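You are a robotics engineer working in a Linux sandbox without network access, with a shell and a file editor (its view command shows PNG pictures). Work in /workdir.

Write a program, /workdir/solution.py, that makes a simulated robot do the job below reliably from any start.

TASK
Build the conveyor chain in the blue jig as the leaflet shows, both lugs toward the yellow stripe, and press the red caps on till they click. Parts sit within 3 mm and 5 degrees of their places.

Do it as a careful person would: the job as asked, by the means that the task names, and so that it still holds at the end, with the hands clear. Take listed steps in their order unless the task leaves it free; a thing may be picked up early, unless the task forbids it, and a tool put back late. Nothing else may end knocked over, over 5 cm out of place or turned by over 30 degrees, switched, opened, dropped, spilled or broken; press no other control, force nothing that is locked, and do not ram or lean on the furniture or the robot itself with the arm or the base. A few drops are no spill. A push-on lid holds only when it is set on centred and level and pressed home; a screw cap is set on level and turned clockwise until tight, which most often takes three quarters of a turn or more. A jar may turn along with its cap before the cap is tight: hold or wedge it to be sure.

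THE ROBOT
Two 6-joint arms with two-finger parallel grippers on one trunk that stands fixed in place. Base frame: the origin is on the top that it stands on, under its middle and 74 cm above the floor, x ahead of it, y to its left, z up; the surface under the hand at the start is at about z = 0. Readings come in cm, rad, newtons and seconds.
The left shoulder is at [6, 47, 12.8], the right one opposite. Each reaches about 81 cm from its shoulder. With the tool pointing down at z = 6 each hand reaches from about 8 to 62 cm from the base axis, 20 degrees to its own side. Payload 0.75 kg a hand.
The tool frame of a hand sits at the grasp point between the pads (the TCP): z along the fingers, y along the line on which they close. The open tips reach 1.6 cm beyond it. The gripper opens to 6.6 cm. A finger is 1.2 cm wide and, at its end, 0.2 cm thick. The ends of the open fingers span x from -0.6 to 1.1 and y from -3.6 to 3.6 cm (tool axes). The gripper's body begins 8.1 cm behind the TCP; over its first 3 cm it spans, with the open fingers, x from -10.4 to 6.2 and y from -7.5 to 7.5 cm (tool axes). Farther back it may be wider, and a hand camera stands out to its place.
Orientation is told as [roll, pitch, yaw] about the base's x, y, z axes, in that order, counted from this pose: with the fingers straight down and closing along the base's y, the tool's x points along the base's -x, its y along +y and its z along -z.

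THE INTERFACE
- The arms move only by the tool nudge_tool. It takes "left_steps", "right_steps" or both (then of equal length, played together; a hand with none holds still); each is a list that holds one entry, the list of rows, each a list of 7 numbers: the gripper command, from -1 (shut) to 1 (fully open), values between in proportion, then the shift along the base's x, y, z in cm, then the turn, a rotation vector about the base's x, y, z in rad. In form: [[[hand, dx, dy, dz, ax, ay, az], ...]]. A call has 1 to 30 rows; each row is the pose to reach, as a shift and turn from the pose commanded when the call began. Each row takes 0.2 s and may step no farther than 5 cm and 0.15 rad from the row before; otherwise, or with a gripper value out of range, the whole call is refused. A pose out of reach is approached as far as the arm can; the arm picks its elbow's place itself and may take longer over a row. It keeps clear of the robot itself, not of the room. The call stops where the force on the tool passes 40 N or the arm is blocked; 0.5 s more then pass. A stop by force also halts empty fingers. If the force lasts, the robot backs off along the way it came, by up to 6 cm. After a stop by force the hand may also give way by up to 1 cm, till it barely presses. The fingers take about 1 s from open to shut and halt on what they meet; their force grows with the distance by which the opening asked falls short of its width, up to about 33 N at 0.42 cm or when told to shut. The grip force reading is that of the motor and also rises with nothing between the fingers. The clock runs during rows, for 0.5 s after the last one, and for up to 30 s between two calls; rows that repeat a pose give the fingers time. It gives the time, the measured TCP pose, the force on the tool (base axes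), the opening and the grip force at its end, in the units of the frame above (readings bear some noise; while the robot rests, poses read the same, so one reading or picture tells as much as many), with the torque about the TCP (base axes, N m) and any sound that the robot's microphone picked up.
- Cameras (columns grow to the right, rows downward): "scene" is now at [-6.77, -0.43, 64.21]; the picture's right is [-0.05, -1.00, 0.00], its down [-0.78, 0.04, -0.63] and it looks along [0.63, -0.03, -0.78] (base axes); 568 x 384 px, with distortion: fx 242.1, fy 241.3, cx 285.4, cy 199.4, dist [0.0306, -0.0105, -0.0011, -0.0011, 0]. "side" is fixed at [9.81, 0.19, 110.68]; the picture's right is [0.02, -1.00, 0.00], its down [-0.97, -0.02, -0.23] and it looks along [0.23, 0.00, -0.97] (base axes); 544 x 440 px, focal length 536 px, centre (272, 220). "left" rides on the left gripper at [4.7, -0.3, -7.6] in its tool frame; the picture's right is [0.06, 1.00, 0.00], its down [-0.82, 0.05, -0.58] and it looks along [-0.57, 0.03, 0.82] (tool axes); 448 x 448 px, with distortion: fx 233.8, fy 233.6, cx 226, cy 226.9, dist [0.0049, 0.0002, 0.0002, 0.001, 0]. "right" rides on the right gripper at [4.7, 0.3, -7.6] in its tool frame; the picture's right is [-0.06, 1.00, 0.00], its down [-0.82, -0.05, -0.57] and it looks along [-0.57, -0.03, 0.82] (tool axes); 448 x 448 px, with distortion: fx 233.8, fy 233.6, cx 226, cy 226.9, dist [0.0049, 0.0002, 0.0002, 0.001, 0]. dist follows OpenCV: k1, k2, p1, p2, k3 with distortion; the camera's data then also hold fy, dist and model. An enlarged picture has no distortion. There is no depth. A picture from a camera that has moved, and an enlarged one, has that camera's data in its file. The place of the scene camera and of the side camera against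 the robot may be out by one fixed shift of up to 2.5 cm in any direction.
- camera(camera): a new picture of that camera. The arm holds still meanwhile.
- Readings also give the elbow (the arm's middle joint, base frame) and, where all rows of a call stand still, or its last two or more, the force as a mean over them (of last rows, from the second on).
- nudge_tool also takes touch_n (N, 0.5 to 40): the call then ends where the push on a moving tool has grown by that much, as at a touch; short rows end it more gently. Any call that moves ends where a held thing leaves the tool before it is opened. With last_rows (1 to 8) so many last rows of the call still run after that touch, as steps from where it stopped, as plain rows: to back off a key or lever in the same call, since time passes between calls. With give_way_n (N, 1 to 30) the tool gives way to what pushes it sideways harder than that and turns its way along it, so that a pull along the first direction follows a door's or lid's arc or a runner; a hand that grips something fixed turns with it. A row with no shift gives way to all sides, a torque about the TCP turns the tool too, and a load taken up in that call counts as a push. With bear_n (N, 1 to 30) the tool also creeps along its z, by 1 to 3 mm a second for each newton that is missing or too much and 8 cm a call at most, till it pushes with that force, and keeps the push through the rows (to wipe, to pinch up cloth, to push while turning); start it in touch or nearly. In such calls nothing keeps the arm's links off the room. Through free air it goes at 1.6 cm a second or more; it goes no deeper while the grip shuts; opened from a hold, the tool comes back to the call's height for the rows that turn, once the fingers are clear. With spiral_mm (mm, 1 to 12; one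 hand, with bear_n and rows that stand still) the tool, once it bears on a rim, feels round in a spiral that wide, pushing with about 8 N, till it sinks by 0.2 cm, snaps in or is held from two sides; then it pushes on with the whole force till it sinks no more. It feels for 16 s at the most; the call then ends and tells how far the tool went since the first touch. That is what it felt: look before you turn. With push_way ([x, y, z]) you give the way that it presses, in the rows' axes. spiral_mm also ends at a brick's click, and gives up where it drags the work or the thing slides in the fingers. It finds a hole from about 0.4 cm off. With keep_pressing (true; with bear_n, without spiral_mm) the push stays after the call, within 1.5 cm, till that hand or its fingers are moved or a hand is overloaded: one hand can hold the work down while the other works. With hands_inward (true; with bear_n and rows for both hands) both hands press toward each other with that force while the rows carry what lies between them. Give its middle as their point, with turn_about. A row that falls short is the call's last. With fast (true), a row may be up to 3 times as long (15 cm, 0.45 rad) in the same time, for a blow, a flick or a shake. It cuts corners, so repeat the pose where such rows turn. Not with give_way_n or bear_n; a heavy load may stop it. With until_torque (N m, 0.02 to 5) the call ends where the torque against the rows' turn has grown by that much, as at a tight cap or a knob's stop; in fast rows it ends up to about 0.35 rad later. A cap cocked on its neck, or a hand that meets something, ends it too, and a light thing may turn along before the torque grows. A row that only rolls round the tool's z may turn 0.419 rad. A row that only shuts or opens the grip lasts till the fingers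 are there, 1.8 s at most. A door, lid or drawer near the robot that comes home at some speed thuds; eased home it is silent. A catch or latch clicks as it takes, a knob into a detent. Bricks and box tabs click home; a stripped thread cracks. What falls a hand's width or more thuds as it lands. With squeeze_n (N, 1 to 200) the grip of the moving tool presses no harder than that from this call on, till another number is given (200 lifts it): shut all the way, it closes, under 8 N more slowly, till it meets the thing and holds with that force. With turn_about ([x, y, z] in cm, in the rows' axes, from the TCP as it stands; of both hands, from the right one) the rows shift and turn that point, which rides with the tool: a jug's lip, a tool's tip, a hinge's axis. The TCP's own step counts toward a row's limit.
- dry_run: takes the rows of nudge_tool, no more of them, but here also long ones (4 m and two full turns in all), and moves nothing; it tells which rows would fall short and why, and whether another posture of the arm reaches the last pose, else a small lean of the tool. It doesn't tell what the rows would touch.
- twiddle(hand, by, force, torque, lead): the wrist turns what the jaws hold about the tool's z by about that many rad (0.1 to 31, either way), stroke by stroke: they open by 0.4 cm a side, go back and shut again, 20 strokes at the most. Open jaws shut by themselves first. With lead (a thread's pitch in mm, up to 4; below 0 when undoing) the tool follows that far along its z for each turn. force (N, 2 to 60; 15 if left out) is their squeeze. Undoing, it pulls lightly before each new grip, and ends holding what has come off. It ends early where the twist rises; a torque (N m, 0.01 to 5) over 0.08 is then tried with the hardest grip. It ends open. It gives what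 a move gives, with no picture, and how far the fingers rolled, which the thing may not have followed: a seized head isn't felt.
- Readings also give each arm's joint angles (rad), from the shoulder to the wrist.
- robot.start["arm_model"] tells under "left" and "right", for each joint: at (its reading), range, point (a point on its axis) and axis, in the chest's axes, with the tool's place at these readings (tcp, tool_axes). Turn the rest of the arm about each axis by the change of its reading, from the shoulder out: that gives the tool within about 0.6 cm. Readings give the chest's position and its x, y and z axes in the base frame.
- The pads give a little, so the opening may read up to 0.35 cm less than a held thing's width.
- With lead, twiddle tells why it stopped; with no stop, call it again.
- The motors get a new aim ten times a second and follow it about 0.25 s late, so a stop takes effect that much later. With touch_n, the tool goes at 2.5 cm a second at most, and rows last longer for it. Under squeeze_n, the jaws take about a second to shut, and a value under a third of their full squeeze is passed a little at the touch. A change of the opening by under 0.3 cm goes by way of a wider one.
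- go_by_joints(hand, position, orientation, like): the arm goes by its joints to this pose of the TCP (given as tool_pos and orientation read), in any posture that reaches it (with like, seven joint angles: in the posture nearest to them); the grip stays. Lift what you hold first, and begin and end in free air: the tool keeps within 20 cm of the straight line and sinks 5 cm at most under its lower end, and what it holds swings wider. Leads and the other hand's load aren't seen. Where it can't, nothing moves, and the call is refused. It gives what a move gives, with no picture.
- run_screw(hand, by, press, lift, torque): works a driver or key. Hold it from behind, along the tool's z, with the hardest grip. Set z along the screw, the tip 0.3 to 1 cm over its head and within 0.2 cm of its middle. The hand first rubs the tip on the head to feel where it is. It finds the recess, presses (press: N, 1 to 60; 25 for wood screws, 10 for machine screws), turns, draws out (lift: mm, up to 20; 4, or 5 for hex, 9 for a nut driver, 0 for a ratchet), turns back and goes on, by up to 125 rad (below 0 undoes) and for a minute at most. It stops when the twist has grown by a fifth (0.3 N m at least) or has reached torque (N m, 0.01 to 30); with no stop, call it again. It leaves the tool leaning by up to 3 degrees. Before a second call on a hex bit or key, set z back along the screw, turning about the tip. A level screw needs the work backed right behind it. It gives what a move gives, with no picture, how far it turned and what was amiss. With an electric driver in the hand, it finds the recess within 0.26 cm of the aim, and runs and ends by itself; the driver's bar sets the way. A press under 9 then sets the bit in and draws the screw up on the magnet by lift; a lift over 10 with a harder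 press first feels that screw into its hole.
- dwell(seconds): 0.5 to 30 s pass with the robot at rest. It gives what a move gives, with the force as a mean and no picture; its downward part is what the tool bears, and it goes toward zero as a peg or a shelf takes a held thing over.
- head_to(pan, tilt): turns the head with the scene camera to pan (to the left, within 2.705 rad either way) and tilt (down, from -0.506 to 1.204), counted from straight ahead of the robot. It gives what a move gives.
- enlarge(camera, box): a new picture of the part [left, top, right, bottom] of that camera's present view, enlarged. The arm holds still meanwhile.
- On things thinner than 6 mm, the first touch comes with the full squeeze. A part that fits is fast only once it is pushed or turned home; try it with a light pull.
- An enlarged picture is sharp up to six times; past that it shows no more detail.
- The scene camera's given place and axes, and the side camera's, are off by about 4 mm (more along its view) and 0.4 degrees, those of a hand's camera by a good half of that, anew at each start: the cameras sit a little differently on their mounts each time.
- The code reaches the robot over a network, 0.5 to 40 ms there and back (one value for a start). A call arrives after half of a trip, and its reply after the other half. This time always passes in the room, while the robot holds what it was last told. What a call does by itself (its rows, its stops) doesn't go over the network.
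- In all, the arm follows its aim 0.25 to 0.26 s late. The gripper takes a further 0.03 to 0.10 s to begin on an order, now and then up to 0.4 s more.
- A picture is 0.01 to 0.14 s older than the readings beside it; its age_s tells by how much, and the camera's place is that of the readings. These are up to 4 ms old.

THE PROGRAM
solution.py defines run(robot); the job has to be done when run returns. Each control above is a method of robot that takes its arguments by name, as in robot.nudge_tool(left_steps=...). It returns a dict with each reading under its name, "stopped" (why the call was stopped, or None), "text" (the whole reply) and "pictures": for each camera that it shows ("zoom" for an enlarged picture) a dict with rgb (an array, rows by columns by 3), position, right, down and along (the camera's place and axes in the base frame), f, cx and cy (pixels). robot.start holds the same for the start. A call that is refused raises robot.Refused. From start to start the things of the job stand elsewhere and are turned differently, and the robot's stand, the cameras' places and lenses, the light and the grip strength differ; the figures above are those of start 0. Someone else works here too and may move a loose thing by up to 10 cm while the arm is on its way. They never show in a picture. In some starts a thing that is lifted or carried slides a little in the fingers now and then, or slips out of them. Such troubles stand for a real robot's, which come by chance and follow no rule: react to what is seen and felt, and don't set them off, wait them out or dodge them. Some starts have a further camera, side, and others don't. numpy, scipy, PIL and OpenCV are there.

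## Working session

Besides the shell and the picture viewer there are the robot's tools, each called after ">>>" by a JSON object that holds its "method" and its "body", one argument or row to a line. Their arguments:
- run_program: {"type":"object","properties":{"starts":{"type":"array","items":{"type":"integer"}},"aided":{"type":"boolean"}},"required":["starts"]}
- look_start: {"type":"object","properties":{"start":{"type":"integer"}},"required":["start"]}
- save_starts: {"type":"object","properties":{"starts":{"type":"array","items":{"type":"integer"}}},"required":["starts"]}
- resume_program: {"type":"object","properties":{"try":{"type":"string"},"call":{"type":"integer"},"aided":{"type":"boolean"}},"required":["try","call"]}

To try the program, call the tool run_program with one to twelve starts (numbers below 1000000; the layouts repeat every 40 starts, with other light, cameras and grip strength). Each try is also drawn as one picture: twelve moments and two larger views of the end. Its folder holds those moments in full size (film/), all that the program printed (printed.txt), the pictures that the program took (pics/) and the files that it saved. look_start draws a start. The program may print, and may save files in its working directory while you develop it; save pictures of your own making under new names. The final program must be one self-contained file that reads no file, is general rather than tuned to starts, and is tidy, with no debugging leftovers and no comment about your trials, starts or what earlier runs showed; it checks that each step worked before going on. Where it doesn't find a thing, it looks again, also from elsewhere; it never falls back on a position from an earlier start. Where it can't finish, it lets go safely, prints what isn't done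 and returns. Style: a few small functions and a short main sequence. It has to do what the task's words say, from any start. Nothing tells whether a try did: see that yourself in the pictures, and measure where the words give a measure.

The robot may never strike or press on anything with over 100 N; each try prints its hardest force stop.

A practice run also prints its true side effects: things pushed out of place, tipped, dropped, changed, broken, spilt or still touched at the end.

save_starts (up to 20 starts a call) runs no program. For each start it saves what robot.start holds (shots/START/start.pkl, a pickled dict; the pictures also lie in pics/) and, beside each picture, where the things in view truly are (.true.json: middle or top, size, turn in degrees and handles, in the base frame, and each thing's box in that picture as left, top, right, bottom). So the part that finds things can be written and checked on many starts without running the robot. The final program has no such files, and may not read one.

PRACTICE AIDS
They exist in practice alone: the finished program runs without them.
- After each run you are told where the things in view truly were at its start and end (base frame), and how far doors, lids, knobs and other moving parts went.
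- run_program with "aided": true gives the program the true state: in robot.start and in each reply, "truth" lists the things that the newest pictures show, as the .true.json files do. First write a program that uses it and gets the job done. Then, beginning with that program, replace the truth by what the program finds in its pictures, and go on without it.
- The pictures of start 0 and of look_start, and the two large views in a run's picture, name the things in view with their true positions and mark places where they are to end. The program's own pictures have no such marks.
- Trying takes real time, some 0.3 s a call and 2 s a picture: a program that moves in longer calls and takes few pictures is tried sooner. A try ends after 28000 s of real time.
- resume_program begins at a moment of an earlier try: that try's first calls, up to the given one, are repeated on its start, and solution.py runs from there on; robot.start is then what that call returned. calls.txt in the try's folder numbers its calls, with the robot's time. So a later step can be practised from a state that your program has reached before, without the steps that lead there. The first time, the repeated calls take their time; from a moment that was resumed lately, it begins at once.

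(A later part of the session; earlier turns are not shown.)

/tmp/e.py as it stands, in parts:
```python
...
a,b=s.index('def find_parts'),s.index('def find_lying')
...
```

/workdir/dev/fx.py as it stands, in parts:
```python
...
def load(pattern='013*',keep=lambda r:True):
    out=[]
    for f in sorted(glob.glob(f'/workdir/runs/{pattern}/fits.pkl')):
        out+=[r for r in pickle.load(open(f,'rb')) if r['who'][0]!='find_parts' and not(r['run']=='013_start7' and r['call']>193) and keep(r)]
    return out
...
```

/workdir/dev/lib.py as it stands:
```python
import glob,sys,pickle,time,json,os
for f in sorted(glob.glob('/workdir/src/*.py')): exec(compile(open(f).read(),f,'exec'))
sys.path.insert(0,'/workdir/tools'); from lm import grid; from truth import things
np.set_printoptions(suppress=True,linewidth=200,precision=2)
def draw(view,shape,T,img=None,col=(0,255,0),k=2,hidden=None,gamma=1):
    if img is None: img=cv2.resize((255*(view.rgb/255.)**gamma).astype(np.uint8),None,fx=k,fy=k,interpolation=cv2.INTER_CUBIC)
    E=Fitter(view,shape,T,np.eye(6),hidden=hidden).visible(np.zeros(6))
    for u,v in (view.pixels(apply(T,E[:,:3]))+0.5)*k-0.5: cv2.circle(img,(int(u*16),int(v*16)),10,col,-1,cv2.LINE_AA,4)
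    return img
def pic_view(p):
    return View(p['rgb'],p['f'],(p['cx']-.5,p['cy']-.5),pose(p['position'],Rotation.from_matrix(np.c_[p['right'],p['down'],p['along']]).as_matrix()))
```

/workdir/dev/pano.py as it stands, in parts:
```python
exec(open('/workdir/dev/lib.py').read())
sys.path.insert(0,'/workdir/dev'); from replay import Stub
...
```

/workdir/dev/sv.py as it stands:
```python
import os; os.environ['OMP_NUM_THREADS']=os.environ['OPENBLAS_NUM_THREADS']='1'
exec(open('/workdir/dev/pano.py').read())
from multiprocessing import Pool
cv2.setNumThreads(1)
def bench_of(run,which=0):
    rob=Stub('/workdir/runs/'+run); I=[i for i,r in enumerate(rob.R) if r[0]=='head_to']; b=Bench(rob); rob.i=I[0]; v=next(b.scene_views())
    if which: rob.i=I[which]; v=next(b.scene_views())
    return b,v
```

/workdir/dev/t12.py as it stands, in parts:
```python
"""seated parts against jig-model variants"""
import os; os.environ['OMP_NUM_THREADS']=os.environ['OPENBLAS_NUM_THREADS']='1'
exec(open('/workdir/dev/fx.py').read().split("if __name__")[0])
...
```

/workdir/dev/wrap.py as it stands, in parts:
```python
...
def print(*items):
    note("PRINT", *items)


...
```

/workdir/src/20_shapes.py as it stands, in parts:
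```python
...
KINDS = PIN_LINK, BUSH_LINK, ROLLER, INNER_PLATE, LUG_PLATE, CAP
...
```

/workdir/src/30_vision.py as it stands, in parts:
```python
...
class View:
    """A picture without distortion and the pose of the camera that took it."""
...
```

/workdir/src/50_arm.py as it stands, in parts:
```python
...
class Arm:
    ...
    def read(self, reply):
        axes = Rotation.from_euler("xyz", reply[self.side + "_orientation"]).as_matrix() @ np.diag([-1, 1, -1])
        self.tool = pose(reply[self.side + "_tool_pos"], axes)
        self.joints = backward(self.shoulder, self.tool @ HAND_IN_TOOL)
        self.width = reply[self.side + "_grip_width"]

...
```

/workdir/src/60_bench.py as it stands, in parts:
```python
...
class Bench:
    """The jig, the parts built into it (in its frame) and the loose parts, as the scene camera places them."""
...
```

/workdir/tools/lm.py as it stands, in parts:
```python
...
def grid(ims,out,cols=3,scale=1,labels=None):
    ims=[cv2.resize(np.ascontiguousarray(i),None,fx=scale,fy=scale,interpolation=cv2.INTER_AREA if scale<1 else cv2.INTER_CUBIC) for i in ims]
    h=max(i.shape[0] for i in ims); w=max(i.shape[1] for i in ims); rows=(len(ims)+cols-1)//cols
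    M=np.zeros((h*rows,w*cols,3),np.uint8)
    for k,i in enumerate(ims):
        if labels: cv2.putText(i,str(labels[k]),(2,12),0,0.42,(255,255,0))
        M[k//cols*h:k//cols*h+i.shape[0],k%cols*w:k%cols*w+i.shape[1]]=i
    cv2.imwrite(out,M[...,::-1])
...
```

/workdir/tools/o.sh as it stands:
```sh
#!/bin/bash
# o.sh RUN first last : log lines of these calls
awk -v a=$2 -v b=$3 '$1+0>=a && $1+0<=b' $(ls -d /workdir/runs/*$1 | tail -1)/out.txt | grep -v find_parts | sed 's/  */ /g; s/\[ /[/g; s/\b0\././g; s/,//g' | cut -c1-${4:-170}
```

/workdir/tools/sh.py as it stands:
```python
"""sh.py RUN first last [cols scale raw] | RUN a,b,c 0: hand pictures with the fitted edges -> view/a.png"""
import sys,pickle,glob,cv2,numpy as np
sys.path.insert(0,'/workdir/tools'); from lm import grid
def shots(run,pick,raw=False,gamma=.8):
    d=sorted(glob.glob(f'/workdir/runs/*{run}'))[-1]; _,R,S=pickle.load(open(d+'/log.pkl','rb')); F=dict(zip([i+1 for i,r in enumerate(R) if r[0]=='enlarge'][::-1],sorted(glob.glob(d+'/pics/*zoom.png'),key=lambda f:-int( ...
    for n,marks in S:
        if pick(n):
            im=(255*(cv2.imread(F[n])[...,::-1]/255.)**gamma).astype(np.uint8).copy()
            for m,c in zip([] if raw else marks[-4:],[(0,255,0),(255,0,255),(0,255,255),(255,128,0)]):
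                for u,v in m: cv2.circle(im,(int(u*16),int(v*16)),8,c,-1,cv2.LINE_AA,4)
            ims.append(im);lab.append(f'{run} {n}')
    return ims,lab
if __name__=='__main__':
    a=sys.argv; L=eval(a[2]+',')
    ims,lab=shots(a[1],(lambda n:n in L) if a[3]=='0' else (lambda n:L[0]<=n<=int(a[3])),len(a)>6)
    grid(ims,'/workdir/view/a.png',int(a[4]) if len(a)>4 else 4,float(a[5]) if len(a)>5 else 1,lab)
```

>>> {"method": "run_program", "body": {
  "starts": [40,43,47,49,51,52],
  "aided": true
}}

```text
start 40: the program ran to its end; ended at 677 s after 373 calls; force stops 0; side effects: none; picture: runs/018_start40/film.png
truly, at the start (base frame, cm): pin link middle [27.1, 6.5, 2.3], turned 130.0 degrees; lug plate middle [30.3, -27.1, 1.4], turned -86.0 degrees; pin link middle [18.5, 29.2, 2.3], turned 144.0 degrees; lug plate middle [55.3, -36.1, 1.4], turned -59.0 degrees; bush link middle [58.0, 30.7, 1.4], turned 152.0 degrees; inner plate middle [33.7, 38.7, 1.6], turned -106.0 degrees; bush link middle [45.9, 9.7, 1.4], turned -53.0 degrees; inner plate middle [39.4, 36.9, 1.6], turned -109.0 degrees; bush link middle [45.3, 0.7, 1.4], turned 16.0 degrees; inner plate middle [45.2, 35.1, 1.6], turned -106.0 degrees; chain roller middle [43.4, -17.2, 0.9], turned 3.0 degrees; chain roller middle [23.8, -30.9, 0.9], turned -7.0 degrees; chain roller middle [46.7, -27.5, 0.9], turned 107.0 degrees; chain roller middle [45.0, -7.8, 0.9], turned 4.0 degrees; chain roller middle [61.5, -24.6, 0.9], turned 150.0 degrees; chain roller middle [49.0, -16.4, 0.9], turned 80.0 degrees
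truly, at the end (base frame, cm): pin link middle [25.9, 5.6, 2.3], turned 140.0 degrees; lug plate middle [30.2, -27.3, 1.4], turned -88.0 degrees; pin link middle [17.4, 28.9, 2.3], turned 107.0 degrees; lug plate middle [53.6, -41.9, 1.4], turned -71.0 degrees; bush link middle [57.7, 29.9, 1.4], turned 163.0 degrees; inner plate middle [33.4, 38.5, 1.6], turned -104.0 degrees; bush link middle [45.8, 10.3, 1.4], turned -2.0 degrees; inner plate middle [38.9, 35.8, 1.6], turned -102.0 degrees; bush link middle [45.3, 0.9, 1.4], turned 19.0 degrees; inner plate middle [35.4, -5.8, 2.1], turned 78.0 degrees; chain roller middle [43.4, -17.2, 0.9], turned 3.0 degrees; chain roller middle [23.4, -30.0, 1.7], turned 3.0 degrees; chain roller middle [46.7, -27.5, 0.9], turned 107.0 degrees; chain roller middle [44.6, -7.8, 0.9], turned -18.0 degrees; chain roller middle [61.5, -24.6, 0.9], turned 150.0 degrees; chain roller middle [37.0, 10.1, 2.4], turned -103.0 degrees
calls 373 troubles 2 parts 0 rests 0

start 43: the program ran to its end; ended at 589 s after 334 calls; force stops 1, the hardest at 51 N; side effects: none; picture: runs/018_start43/film.png
truly, at the start (base frame, cm): pin link middle [33.6, -7.7, 2.3], turned 105.0 degrees; lug plate middle [14.6, -29.9, 1.4], turned -79.0 degrees; pin link middle [12.8, 9.9, 2.3], turned -82.0 degrees; lug plate middle [28.9, -37.5, 1.4], turned -48.0 degrees; bush link middle [34.7, 13.2, 1.4], turned 66.0 degrees; inner plate middle [15.6, 30.6, 1.6], turned -86.0 degrees; bush link middle [16.0, -11.7, 1.4], turned 115.0 degrees; inner plate middle [21.6, 31.0, 1.6], turned -89.0 degrees; bush link middle [50.7, -28.4, 1.4], turned -173.0 degrees; inner plate middle [27.6, 31.3, 1.6], turned -86.0 degrees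; chain roller middle [40.5, -8.4, 0.9], turned -76.0 degrees; chain roller middle [37.8, -29.7, 0.9], turned -111.0 degrees; chain roller middle [39.8, -19.9, 0.9], turned 68.0 degrees; chain roller middle [-0.9, -23.8, 0.9], turned -78.0 degrees; chain roller middle [6.0, -18.6, 0.9], turned 163.0 degrees; chain roller middle [31.4, -18.0, 0.9], turned -52.0 degrees
truly, at the end (base frame, cm): pin link middle [27.6, 20.5, 2.4], turned -13.0 degrees; lug plate middle [14.7, -30.4, 1.4], turned -75.0 degrees; pin link middle [13.2, 11.0, 2.3], turned -49.0 degrees; lug plate middle [28.6, -37.7, 1.4], turned -44.0 degrees; bush link middle [27.5, -5.5, 2.7], turned 133.0 degrees; inner plate middle [15.6, 30.7, 1.6], turned -86.0 degrees; bush link middle [16.2, -10.9, 1.4], turned 149.0 degrees; inner plate middle [21.6, 31.0, 1.6], turned -89.0 degrees; bush link middle [11.8, 17.3, 1.4], turned -53.0 degrees; inner plate middle [27.3, 31.7, 1.6], turned -84.0 degrees; chain roller middle [32.6, -4.8, 0.9], turned 45.0 degrees; chain roller middle [44.3, -29.2, 0.9], turned -118.0 degrees; chain roller middle [39.8, -19.9, 0.9], turned 68.0 degrees; chain roller middle [-1.9, -27.8, 0.9], turned 41.0 degrees; chain roller middle [6.0, -18.6, 0.9], turned 163.0 degrees; chain roller middle [31.4, -18.0, 0.9], turned -52.0 degrees
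calls 334 troubles 4 parts 0 rests 0

start 47: the program ran to its end; ended at 689 s after 378 calls; force stops 0; side effects: none; picture: runs/018_start47/film.png
truly, at the start (base frame, cm): pin link middle [11.3, 8.4, 2.3], turned 140.0 degrees; lug plate middle [48.4, -35.0, 1.4], turned -9.0 degrees; pin link middle [22.5, 28.0, 2.3], turned 176.0 degrees; lug plate middle [46.0, -25.0, 1.4], turned 2.0 degrees; bush link middle [42.9, 24.8, 1.4], turned -27.0 degrees; inner plate middle [35.7, 38.3, 1.6], turned -77.0 degrees; bush link middle [56.1, 27.8, 1.4], turned -179.0 degrees; inner plate middle [41.6, 39.5, 1.6], turned -80.0 degrees; bush link middle [47.1, -1.8, 1.4], turned 49.0 degrees; inner plate middle [47.5, 40.8, 1.6], turned -77.0 degrees; chain roller middle [50.3, 11.2, 0.9], turned -20.0 degrees; chain roller middle [30.2, 6.3, 0.9], turned 54.0 degrees; chain roller middle [42.2, -11.7, 0.9], turned 58.0 degrees; chain roller middle [55.7, -25.2, 0.9], turned -116.0 degrees; chain roller middle [9.5, -18.9, 0.9], turned 171.0 degrees; chain roller middle [19.9, -3.5, 0.9], turned 4.0 degrees
truly, at the end (base frame, cm): pin link middle [30.9, -4.9, 3.3], turned -155.0 degrees; lug plate middle [45.9, -36.6, 1.4], turned -33.0 degrees; pin link middle [24.6, 28.1, 2.3], turned -161.0 degrees; lug plate middle [45.7, -17.1, 0.3], turned -59.0 degrees; bush link middle [43.1, 28.2, 1.4], turned 11.0 degrees; inner plate middle [35.6, 38.2, 1.6], turned -76.0 degrees; bush link middle [56.4, 27.6, 1.4], turned -158.0 degrees; inner plate middle [42.0, 38.4, 1.6], turned -82.0 degrees; bush link middle [47.7, -1.1, 1.4], turned -2.0 degrees; inner plate middle [34.5, -10.1, 2.1], turned 89.0 degrees; chain roller middle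 [50.3, 11.2, 0.9], turned -20.0 degrees; chain roller middle [30.2, 6.3, 0.9], turned 54.0 degrees; chain roller middle [42.2, -11.7, 0.9], turned 58.0 degrees; chain roller middle [58.6, -25.6, 0.9], turned -76.0 degrees; chain roller middle [8.1, -25.8, 0.9], turned 163.0 degrees; chain roller middle [14.5, -6.7, 0.9], turned 3.0 degrees
calls 378 troubles 0 parts 0 rests 0

start 49: the program ran to its end; ended at 645 s after 359 calls; force stops 0; side effects: none; picture: runs/018_start49/film.png
truly, at the start (base frame, cm): pin link middle [10.7, 24.5, 2.3], turned -113.0 degrees; lug plate middle [27.6, -29.8, 1.4], turned 3.0 degrees; pin link middle [26.7, 27.5, 2.3], turned 176.0 degrees; lug plate middle [29.1, 2.1, 1.4], turned -140.0 degrees; bush link middle [45.1, 16.4, 1.4], turned -131.0 degrees; inner plate middle [37.5, 32.7, 1.6], turned -92.0 degrees; bush link middle [27.8, 16.1, 1.4], turned -14.0 degrees; inner plate middle [43.5, 32.3, 1.6], turned -95.0 degrees; bush link middle [45.4, -6.5, 1.4], turned -96.0 degrees; inner plate middle [49.5, 32.0, 1.6], turned -92.0 degrees; chain roller middle [42.5, -15.6, 0.9], turned 139.0 degrees; chain roller middle [65.9, -26.0, 0.9], turned -65.0 degrees; chain roller middle [43.6, -27.0, 0.9], turned -26.0 degrees; chain roller middle [24.3, -7.4, 0.9], turned 100.0 degrees; chain roller middle [34.6, -20.4, 0.9], turned 93.0 degrees; chain roller middle [22.2, -15.5, 0.9], turned -124.0 degrees
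truly, at the end (base frame, cm): pin link middle [26.2, -6.1, 2.3], turned 144.0 degrees; lug plate middle [27.4, -30.0, 1.4], turned 3.0 degrees; pin link middle [28.4, 27.3, 2.3], turned 175.0 degrees; lug plate middle [28.6, 2.6, 1.4], turned -139.0 degrees; bush link middle [45.2, 16.5, 1.4], turned -132.0 degrees; inner plate middle [37.2, 32.2, 1.6], turned -93.0 degrees; bush link middle [26.9, 17.2, 1.0], turned 10.0 degrees; inner plate middle [43.1, 32.2, 1.6], turned -96.0 degrees; bush link middle [25.2, 12.5, 1.4], turned -172.0 degrees; inner plate middle [49.3, 32.0, 1.6], turned -92.0 degrees; chain roller middle [42.5, -15.5, 0.9], turned 131.0 degrees; chain roller middle [65.9, -26.0, 0.9], turned -65.0 degrees; chain roller middle [43.6, -27.0, 0.9], turned -26.0 degrees; chain roller middle [22.9, -7.9, 0.9], turned 114.0 degrees; chain roller middle [34.6, -20.4, 0.9], turned 93.0 degrees; chain roller middle [23.4, -15.3, 0.9], turned -128.0 degrees
calls 359 troubles 0 parts 0 rests 0

start 51: the program ran to its end; ended at 571 s after 325 calls; force stops 0; side effects: none; picture: runs/018_start51/film.png
truly, at the start (base frame, cm): pin link middle [6.0, 32.5, 2.3], turned 35.0 degrees; lug plate middle [17.8, -11.6, 1.4], turned -66.0 degrees; pin link middle [39.5, 16.8, 2.3], turned -97.0 degrees; lug plate middle [26.5, -21.3, 1.4], turned -81.0 degrees; bush link middle [54.7, 42.0, 1.4], turned 115.0 degrees; inner plate middle [31.1, 40.0, 1.6], turned -100.0 degrees; bush link middle [11.9, 2.8, 1.4], turned 52.0 degrees; inner plate middle [37.0, 38.8, 1.6], turned -103.0 degrees; bush link middle [42.8, -15.2, 1.4], turned 95.0 degrees; inner plate middle [42.9, 37.6, 1.6], turned -100.0 degrees; chain roller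 middle [55.4, -27.0, 0.9], turned -1.0 degrees; chain roller middle [0.2, -20.5, 0.9], turned 9.0 degrees; chain roller middle [54.9, -20.9, 0.9], turned 57.0 degrees; chain roller middle [36.9, -4.3, 0.9], turned 123.0 degrees; chain roller middle [46.3, -34.7, 0.9], turned 28.0 degrees; chain roller middle [19.2, -22.6, 0.9], turned -111.0 degrees
truly, at the end (base frame, cm): pin link middle [-0.6, 27.9, 2.3], turned 35.0 degrees; lug plate middle [29.2, 4.8, 1.2], turned -89.0 degrees; pin link middle [23.1, 1.7, 0.9], turned 170.0 degrees; lug plate middle [25.9, -22.2, 1.4], turned -85.0 degrees; bush link middle [53.7, 43.7, 1.4], turned 117.0 degrees; inner plate middle [30.7, 39.7, 1.6], turned -100.0 degrees; bush link middle [13.2, 3.3, 1.4], turned 17.0 degrees; inner plate middle [36.8, 38.6, 1.6], turned -104.0 degrees; bush link middle [24.1, -6.6, 1.4], turned -89.0 degrees; inner plate middle [42.4, 37.3, 1.6], turned -95.0 degrees; chain roller middle [55.4, -27.0, 0.9], turned -1.0 degrees; chain roller middle [3.2, -22.7, 0.9], turned 107.0 degrees; chain roller middle [54.9, -20.9, 0.9], turned 57.0 degrees; chain roller middle [42.1, -7.6, 0.9], turned 107.0 degrees; chain roller middle [46.3, -34.7, 0.9], turned 28.0 degrees; chain roller middle [15.1, -24.9, 0.9], turned -104.0 degrees
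calls 325 troubles 1 parts 0 rests 0

start 52: the program ran to its end; ended at 691 s after 389 calls; force stops 0; side effects: pin cap on the floor; chain roller on the floor; picture: runs/018_start52/film.png
truly, at the start (base frame, cm): pin link middle [12.7, 21.7, 2.3], turned 47.0 degrees; lug plate middle [20.4, -19.7, 1.4], turned -69.0 degrees; pin link middle [7.2, 32.7, 2.3], turned -9.0 degrees; lug plate middle [8.2, -32.5, 1.4], turned 54.0 degrees; bush link middle [31.7, 25.4, 1.4], turned -91.0 degrees; inner plate middle [21.7, 35.7, 1.6], turned -69.0 degrees; bush link middle [35.3, 14.0, 1.4], turned 107.0 degrees; inner plate middle [27.4, 37.7, 1.6], turned -72.0 degrees; bush link middle [14.9, 7.0, 1.4], turned -109.0 degrees; inner plate middle [33.0, 39.8, 1.6], turned -69.0 degrees; chain roller middle [34.4, 3.2, 0.9], turned 89.0 degrees; chain roller middle [36.1, -43.0, 0.9], turned 145.0 degrees; chain roller middle [28.1, -20.0, 0.9], turned -13.0 degrees; chain roller middle [34.5, -28.8, 0.9], turned -159.0 degrees; chain roller middle [38.6, -36.6, 0.9], turned -135.0 degrees; chain roller middle [39.3, -7.9, 0.9], turned 139.0 degrees
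truly, at the end (base frame, cm): pin link middle [17.5, 2.2, 1.1], turned -98.0 degrees; lug plate middle [18.8, -9.3, 0.3], turned -86.0 degrees; pin link middle [10.5, 29.3, 2.3], turned 23.0 degrees; lug plate middle [11.3, -29.5, 1.4], turned 57.0 degrees; bush link middle [37.4, 15.8, 1.4], turned 140.0 degrees; inner plate middle [22.3, 35.5, 1.6], turned -71.0 degrees; bush link middle [33.0, 11.8, 1.4], turned 78.0 degrees; inner plate middle [26.6, 10.3, 1.9], turned -93.0 degrees; bush link middle [15.8, 5.7, 1.4], turned -163.0 degrees; inner plate middle [34.0, 41.0, 1.6], turned -53.0 degrees; chain roller middle [34.4, 3.2, 0.9], turned 89.0 degrees; chain roller middle [36.8, -50.8, 0.9], turned -146.0 degrees; chain roller middle [28.2, -19.5, 1.7], turned 44.0 degrees; chain roller middle [34.5, -28.8, 0.9], turned -159.0 degrees; chain roller middle [38.6, -36.6, 0.9], turned -135.0 degrees; chain roller middle [-191.6, 32.0, -72.3], turned 3.0 degrees
calls 389 troubles 0 parts 0 rests 0
```

```bash
cd /workdir; grep -h -B3 TROUBLE runs/018_start{43,40,51}/out.txt | sed 's/  */ /g; s/\[ /[/g; s/\b0\././g; s/,//g' | cut -c1-220
cat > dev/dr.py <<'E'
import os; os.environ['OMP_NUM_THREADS']=os.environ['OPENBLAS_NUM_THREADS']='1'
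exec(open('/workdir/dev/lib.py').read())
from multiprocessing import Pool
import types
cv2.setNumThreads(1)
KN={k.name:k for k in KINDS}
def unview(r):
    v=View(r['rgb'],r['focal'],r['centre'],r['camera'].copy()); v.clear=np.unpackbits(r['clear'])[:v.clear.size].reshape(v.clear.shape); return v
H=[];HEAD=[]
for f in sorted(glob.glob('/workdir/runs/018*/drops.pkl')):
    D=pickle.load(open(f,'rb')); run=f.split('/')[-2]; D[0]['start']=pickle.load(open(f.replace('drops','log'),'rb'))[0]
    for d in D[1:]:
        d.update(run=run,first=D[0])
        if d['what']=='head': head=d; HEAD.append(d)
        else: d['head']=head; H.append(d)
def bench_for(head):
    f=head['first']; b=Bench(types.SimpleNamespace(start=f['start'])); b.jig,b.leaflet,b.eye,b.rack=f['jig'],f['leaflet'],f['eye'],f['rack']
    return b
E
cat > /tmp/a.py <<'E'
exec(open('/workdir/dev/dr.py').read())
ims=[];lab=[];last=None
for i,d in enumerate(H):
    if last is not None and (d['spot']==last).all(): continue
    last=d['spot']; t=[t for t in d['head']['truth'] if t['name']==d['kind'] or t['name']=='chain '+d['kind']]
    t=min(t,key=lambda t:np.hypot(*(t['centre'][:2]-d['spot']))) if t else dict(tilt=-1,centre=[0,0,0])
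    if abs(t['tilt'])>0 :
        ims.append((255*(d['view']['rgb'][74:374,74:374]/255.)**.8).astype(np.uint8)); lab.append(f"{i} {d['kind'][:3]} t{t['tilt']:.0f} z{t['centre'][2]}")
print(len(H),len(ims)); grid(ims,'/workdir/view/a.png',8,.66,lab)
E
python /tmp/a.py
```

```text
 193 fit pick 288 .70 [.05 .02 -.06 .09 . -.09] z 1.31
 194 l settle 344.90 [15.75 29.5 2.27] [.24 -.63 .92 -1.3 -.66 -.11] w 4.00 F [-4.3 1.2 37.5]
 196 l settle 347.90 [15.77 29.51 2.37] [.26 -.61 1.02 -1.26 -1.04 .15] w 4.03 F [-1.5 .8 5.6] stops so far: 1 the hardest at 51 N
 196 TROUBLE the left arm fell short (stopped in row 5 (left hand): the force on the tool passed its limit at 51 N (the readings are from after the stop); the commanded pose is now the measured one)
--
 235 PICK pin link [.02 .06 -.07 .13 .08 .15]
 236 l grip 413.20 [11.19 12.42 .7 ] w .70 F [-.3 -1.9 .1] stops so far: 1 the hardest at 51 N
 238 l move 417.10 [11.1 12.49 8.26] [-.09 .07 .1 -.41 .12 -.14] w .00 F [.4 .4 -.3] stops so far: 1 the hardest at 51 N
 238 TROUBLE the pin link slipped out of the fingers
--
 273 r move 485.70 [39.01 -9.35 9.32] [-.22 -.17 -.68 -.32 .28 .41] w 6.58 F [-4.5 -6.7 -1.7] stops so far: 1 the hardest at 51 N
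 274 r settle 487.20 [39.15 -9.17 6.65] [-.08 .01 -.54 .09 -.17 .48] w 6.58 F [-.4 1.0 2.4] stops so far: 1 the hardest at 51 N
 275 fit learn 207 .09 [.14 .2 -.23 . -.01 .27] z -.23
 275 TROUBLE the roller is not seen where it should be
--
 293 l settle 522.50 [21.48 29.33 7.84] [-.03 -.04 .16 .12 .22 -.03] w 6.58 F [.5 .8 2.8] stops so far: 1 the hardest at 51 N
 294 fit learn 327 .01 [-.84 .23 .06 .03 .01 3.92] z 1.46
 294 fit learn 330 .00 [-.04 .02 .02 .01 -. -.46] z .02
 294 TROUBLE the inner plate is not seen where it should be
--
 76 r move 120.30 [55.74 -36.08 3.14] [-.08 -.21 .04 -.51 .22 -.15] w 3.00 F [2.1 -.2 2.0]
 77 r settle 121.80 [55.74 -35.89 2.64] [-.08 -.03 .04 -.25 .04 -.14] w 3.00 F [.6 1.5 3.3]
 78 fit pick 269 .02 [-.01 -.07 -.01 .01 -. -.03] z -.07
 78 TROUBLE the lug plate is not seen where it should be
--
 308 r move 563.60 [55.96 -36.08 9.76] [-.08 .05 -.24 -.4 .46 .06] w 6.56 F [-10.6 -2.2 -2.5]
 309 r settle 565.10 [56.09 -36.2 7.69] [.05 -.08 .04 -.19 .13 -.01] w 6.56 F [1.4 1.2 2.5]
 310 fit learn 335 .07 [-.65 -1.04 .02 -.05 .03 -.67] z .02
 310 TROUBLE the lug plate is not seen where it should be
--
 218 l move 392.00 [3.69 28.41 9.86] [-.07 .2 -.14 .42 -.24 -.02] w 6.60 F [.4 5.4 -.8]
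 219 l settle 393.60 [3.71 28.1 7.19] [-.05 -.11 -.04 -.04 -.1 .03] w 6.60 F [.5 -1.1 2.4]
 220 fit learn 314 .16 [-.12 -.57 -.02 .43 -.7 5.05] z .04
 220 TROUBLE the pin link is not seen where it should be
172 30
```

View /workdir/view/a.png

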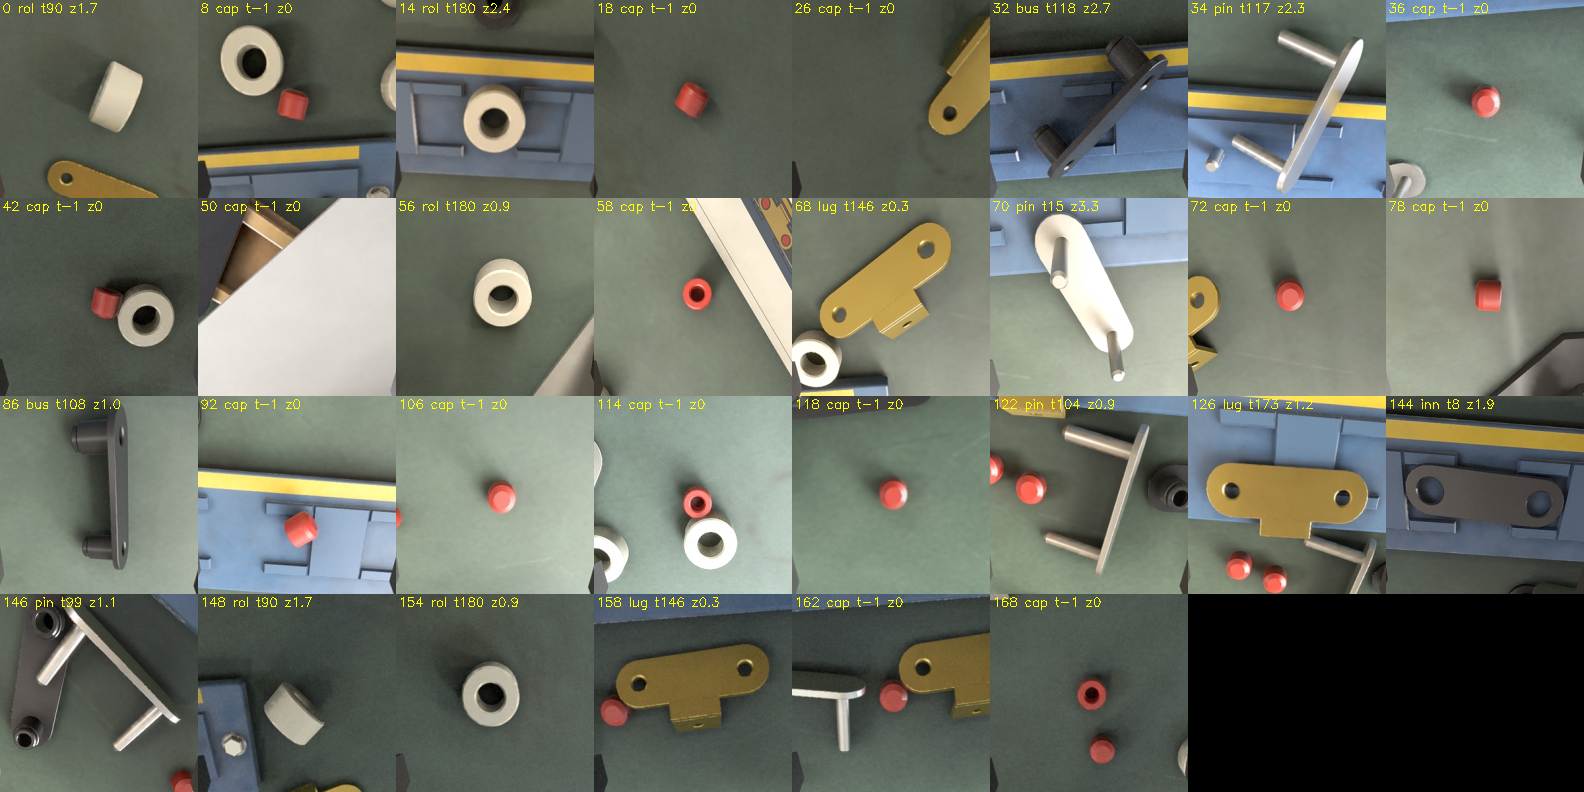

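```bash
cd /workdir && bash tools/o.sh 018_start43 186 197; grep -n "DROP inner" runs/018_start43/out.txt; python tools/sh.py 018_start43 186 196 2 1.3
```

```text
 187 r move 334.90 [24.8 -40.22 23.36] [-.2 -.22 .36 .35 -.53 -.11] w 6.58 F [.4 .6 -2.8]
 188 l move 338.50 [15.59 27.95 10.23] [-.07 -.04 .23 -.02 .65 -.02] w 6.55 F [-1.5 3.4 -1.1]
 189 l settle 340.00 [15.67 27.84 7.87] [.01 -.15 .42 -.44 .49 -. ] w 6.55 F [.1 -.2 3.5]
 190 fit learn 329 .77 [.03 -.11 -.02 -.25 -.09 .4 ] z 1.36
 191 l move 341.80 [15.54 29.09 3.52] [-.04 -.34 .32 -.43 -.06 -.12] w 4.03 F [-1.2 -1.9 10.8]
 192 l settle 343.40 [15.53 29.31 3.04] [-.04 -.28 .31 -.37 -.14 -.28] w 4.03 F [-.6 -2.6 10.2]
 193 fit pick 288 .70 [.05 .02 -.06 .09 . -.09] z 1.31
 194 l settle 344.90 [15.75 29.5 2.27] [.24 -.63 .92 -1.3 -.66 -.11] w 4.00 F [-4.3 1.2 37.5]
 196 l settle 347.90 [15.77 29.51 2.37] [.26 -.61 1.02 -1.26 -1.04 .15] w 4.03 F [-1.5 .8 5.6] stops so far: 1 the hardest at 51 N
 196 TROUBLE the left arm fell short (stopped in row 5 (left hand): the force on the tool passed its limit at 51 N (the readings are from after the stop); the commanded p
 197 l move 350.00 [15.71 29.77 9.93] [-.06 .26 -.07 -.42 .3 .12] w 4.06 F [.2 .5 -3.7] stops so far: 1 the hardest at 51 N
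34:  43 DROP inner plate [27.59 30.98 10.52] False
```

View /workdir/view/a.png

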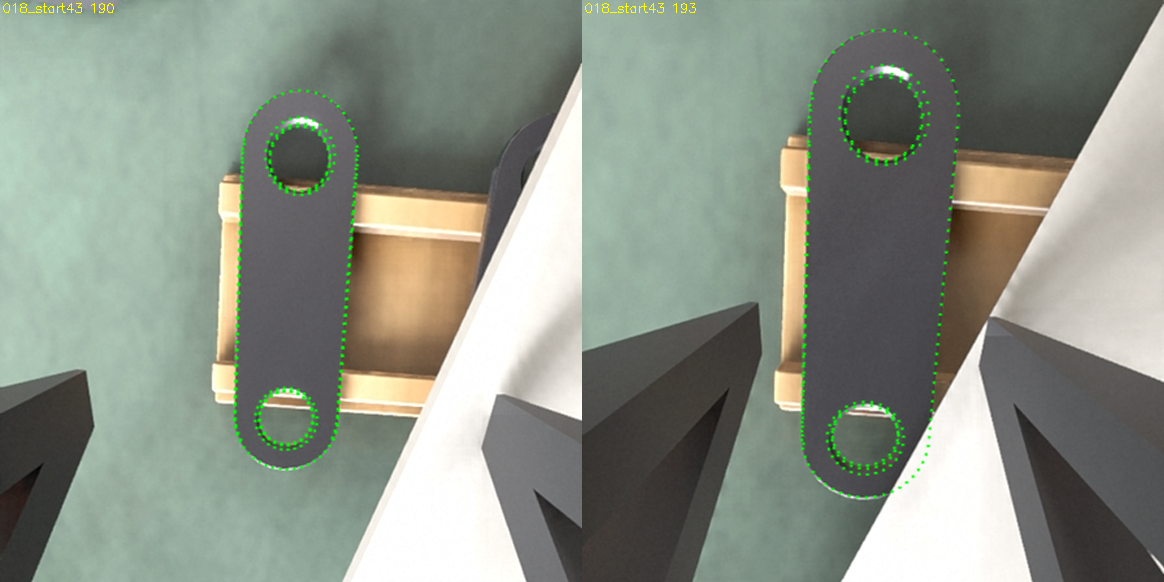

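```bash
cd /workdir && cat > /tmp/a.py <<'E'
exec(open('/workdir/dev/dr.py').read())
hs=[h for h in HEAD if h['run']=='018_start43']
grid([hs[0]['first']['view']['rgb']]+[h['view']['rgb'] for h in hs[:1]],'/workdir/view/a.png',2,.5,['first','after batch 1'])
E
python /tmp/a.py; grep -E "thud|heard" runs/018_start43/out.txt | sed 's/  */ /g; s/\[ /[/g; s/\b0\././g; s/,//g' | cut -c1-170 | head; awk '$1<135' runs/018_start43/out.txt | grep -E "DROP" 
```

```text
 85 r move 133.80 [20.59 -.57 10.61] [-.03 . -.06 .02 .16 -.08] w 2.38 F [-.9 -.1 -3.9] heard: thud
 290 l move 514.80 [18.84 9.82 12.2 ] [.02 -.09 .41 -.51 .06 -.04] w 2.49 F [2.3 -5.9 .1] heard: thud stops so far: 1 the hardest at 51 N
  43 DROP inner plate [27.59 30.98 10.52] False
  57 DROP bush link [26.43 -6.47  8.5 ] True
  71 DROP pin link [25.85 10.47 10.86] True
  86 DROP cap [18.41  0.64  8.46] False
  99 DROP lug plate [ 28.02 -38.44   8.74] False
 112 DROP roller [ 37.53 -30.16  10.2 ] False
```

View /workdir/view/a.png

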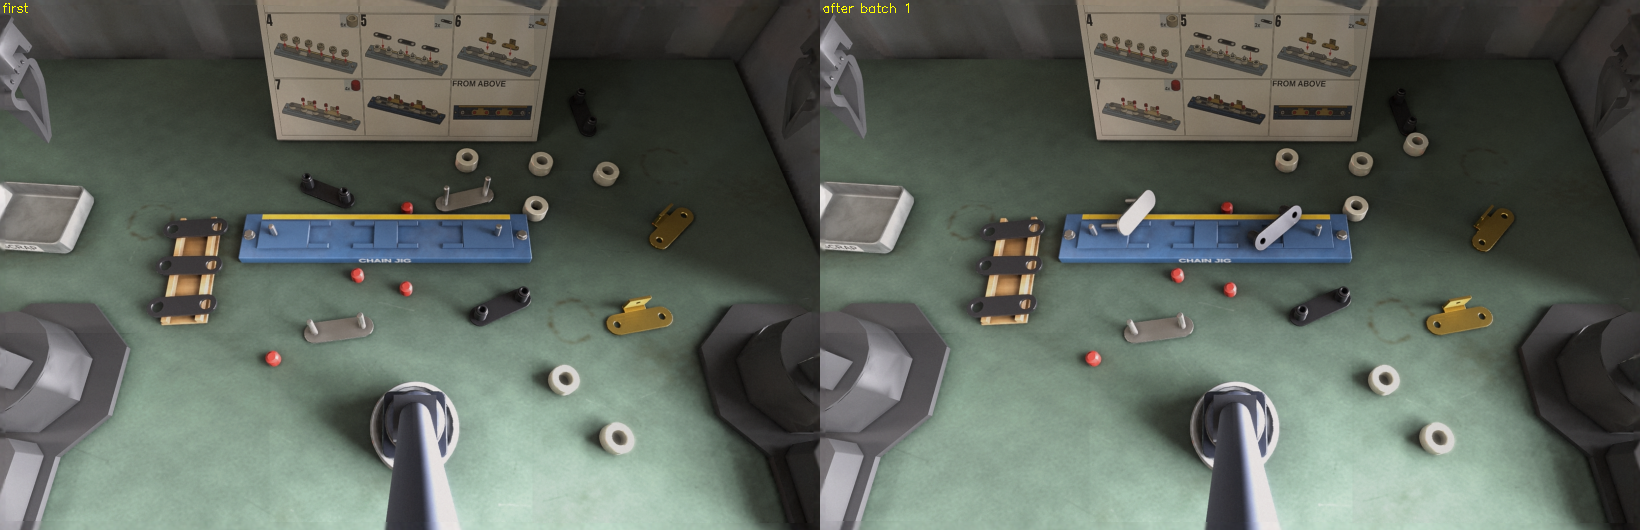

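```bash
cd /workdir && cat > /tmp/a.py <<'E'
exec(open('/workdir/dev/dr.py').read())
hs=[h for h in HEAD if h['run']=='018_start43']
grid([h['view']['rgb'][250:850,0:900] for h in hs[1:]],'/workdir/view/a.png',2,.8,['after batch 2','after batch 3'])
print([t['name'] for t in hs[1]['truth']])
E
python /tmp/a.py; python - <<'E'
import pickle
s,R,S=pickle.load(open('/workdir/runs/018_start43/log.pkl','rb'))
for i,r in enumerate(R):
    t=r[2].get('truth')
    if t:
        t=t['things'] if isinstance(t,dict) else t
        n={x['name'] for x in t}-{'pin link','lug plate','bush link','inner plate','chain roller'}
        if n: print(i,n)
E
```

```text
['pin link', 'lug plate', 'pin link', 'lug plate', 'bush link', 'inner plate', 'bush link', 'inner plate', 'bush link', 'inner plate', 'chain roller', 'chain roller', 'chain roller', 'chain roller', 'chain roller', 'chain roller']
```

View /workdir/view/a.png

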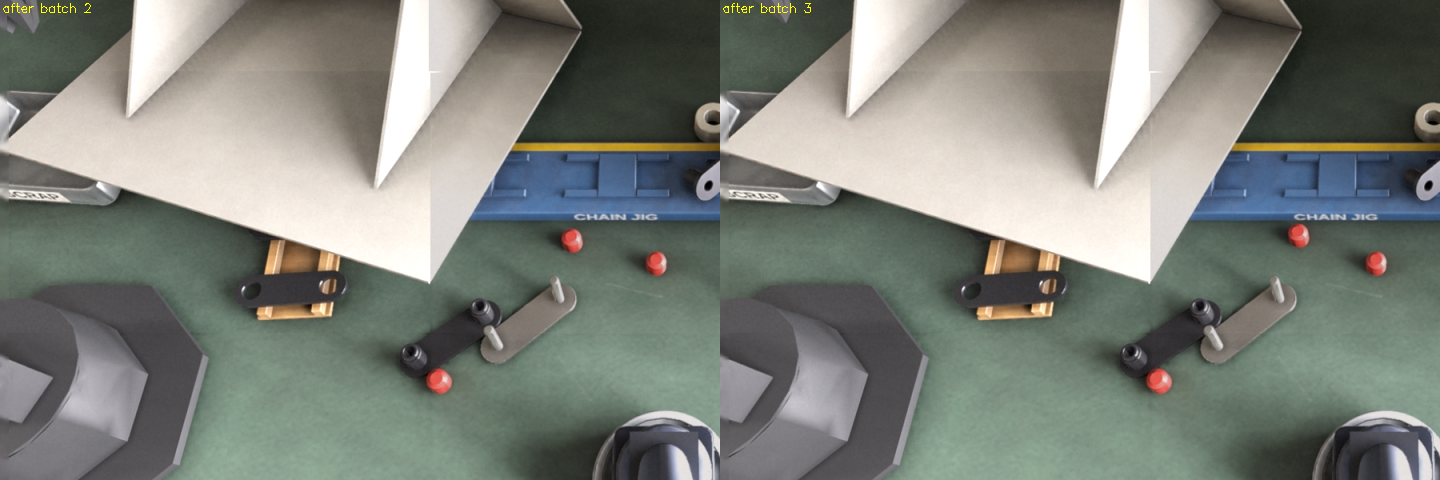

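```bash
cd /workdir && bash tools/o.sh 018_start43 126 186 120 | grep -v -E "fit|settle|PICK|grip"; ls runs/018_start43/film; python - <<'E'
import pickle
s,R,S=pickle.load(open('/workdir/runs/018_start43/log.pkl','rb'))
D=pickle.load(open('/workdir/runs/018_start43/drops.pkl','rb'));print(D[0]['jig'][:2,3],D[0]['leaflet'][:2,3])
E
```

```text
 126 l move 181.90 [27.18 31.15 11.59] [.06 .01 .59 -.08 -.17 .3 ] w 6.55 F [.4 .0 3.1]
 128 l move 188.50 [26.86 31.21 11.33] [-.27 .06 .33 .81 1.11 -.2 ] w 6.55 F [-2.8 2.2 -.3]
 130 l move 190.60 [24.66 39.88 23.85] [-.34 -.12 .85 . -.45 .12] w 6.55 F [.1 -1.6 -3.2]
 131 r move 197.10 [27.3 -5.95 10.55] [-.02 .1 -.45 -.79 .46 -.55] w 6.61 F [-3.5 -7.8 -.3]
 133 r move 203.70 [27.39 -5.94 10.99] [.07 .12 -.01 .19 .01 .36] w 6.61 F [2.8 5.1 .8]
 135 r move 207.00 [24.98 -40.17 23.54] [-.02 -.17 .54 .64 -1.51 -.05] w 6.61 F [2.4 2.2 1.9]
 136 l move 213.50 [29.6 15.01 11.3 ] [-.02 .07 .3 .1 -.15 . ] w 6.55 F [-1.8 4.8 -1.0]
 138 l move 220.10 [29.59 14.81 11.36] [-.03 -.13 .36 .46 .53 -.34] w 6.55 F [-2.3 2.9 -.9]
 140 l move 223.10 [24.57 39.84 23.91] [-.43 -.16 .91 -. -.45 -.17] w 6.55 F [-1.2 -1.0 -2.5]
 141 r move 229.60 [18.2 .02 10.5 ] [-.05 .02 -.5 -1.05 .15 -.33] w 6.61 F [-2.4 -8.7 -1.4]
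 143 r move 236.30 [18.3 -.03 10.81] [.05 -.03 -.19 -.29 -.08 .19] w 6.61 F [1.8 7.3 -.5]
 145 r move 241.10 [28.6 -38.15 11.63] [.18 .11 .63 .13 -1.18 .07] w 6.61 F [4.0 1.1 -.6]
 147 r move 247.70 [28.37 -38.13 10.99] [-.05 .13 -.01 .21 .21 -.08] w 6.61 F [-2.8 -1.1 .4]
 149 r move 254.40 [42.73 -29.25 10.72] [-.02 . -.28 -.55 .16 .35] w 6.61 F [-6.1 -3.0 -1.9]
 151 r move 261.00 [42.67 -29.11 10.66] [-.08 .14 -.34 -.12 .65 -.28] w 6.61 F [-2.9 -1.5 -.5]
 153 r move 264.60 [24.76 -40.08 23.46] [-.24 -.08 .46 .53 -1. .22] w 6.61 F [4.2 1.1 3.1]
 154 l move 268.20 [31.26 .61 10.11] [-.22 .16 .11 .96 .81 -.35] w 6.55 F [-5.4 9.5 -.7]
 157 l move 271.50 [31.15 .53 2.75] [-.25 .05 .09 .09 -.06 -.19] w 2.96 F [-.1 -1.1 1.9]
 162 l move 277.50 [31.29 .39 .09] [-.06 -.04 -.06 -.14 -.06 -.24] w 2.96 F [.2 -.3 2.3]
 164 l move 280.70 [31.14 .5 9.46] [-.08 .09 -.14 .01 .03 -.18] w 1.57 F [1.1 .0 -3.2]
 166 l move 288.90 [24.45 -2.37 9.8 ] [.03 -.05 -.3 1.08 -. -. ] w 1.57 F [-2.3 7.2 -1.5]
 167 l move 290.50 [24.44 -2.42 9.59] [-. -.06 -.21 1.07 -.28 -.07] w 1.57 F [-2.0 4.8 .0]
 168 l move 292.20 [23.45 -1.05 11.64] [.09 -.2 .05 .78 -.2 -.07] w 2.38 F [4.9 -10.4 1.0]
 169 DROP cap [24.34 -2.34 9.55] True
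 171 l move 302.10 [24.82 39.92 23.72] [-.18 -.08 .72 -.8 -1.25 -.21] w 6.55 F [2.7 -1.7 2.2]
 172 r move 307.40 [44.33 -26.76 9.72] [-.22 -.05 -.28 -.13 .59 -.31] w 6.61 F [-4.7 -4.2 -.7]
 175 r move 310.80 [46.48 -28.78 2.75] [.12 -.21 -.11 -.25 .17 -.03] w 2.99 F [1.7 1.8 1.4]
 180 r move 316.70 [47.82 -29.64 1.29] [.36 -.06 .49 -.08 -.7 .4 ] w 2.96 F [-.5 -1.7 8.5]
 182 r move 319.80 [47.63 -29.96 9.22] [-.1 -.15 -.24 -.12 .14 -.42] w 1.51 F [.2 .0 -5.6]
 183 r move 323.80 [28.5 13.69 9.51] [1.42 -1.15 -.59 -1.18 -.28 -1.72] w 1.48 F [-2.0 -15.4 .9]
 184 r move 325.90 [30.95 14.41 10.71] [-.26 -.14 -.8 -.93 .36 .16] w 2.70 F [-5.3 -15.1 -2.5]
 185 DROP bush link [28.06 16.38 8.21] True
00_0s.png
01_20s.png
02_62s.png
03_89s.png
04_119s.png
05_167s.png
06_204s.png
07_302s.png
08_375s.png
09_426s.png
10_559s.png
11_589s.png
[26.32241276  3.44478498] [44.59289704  0.51686963]
```

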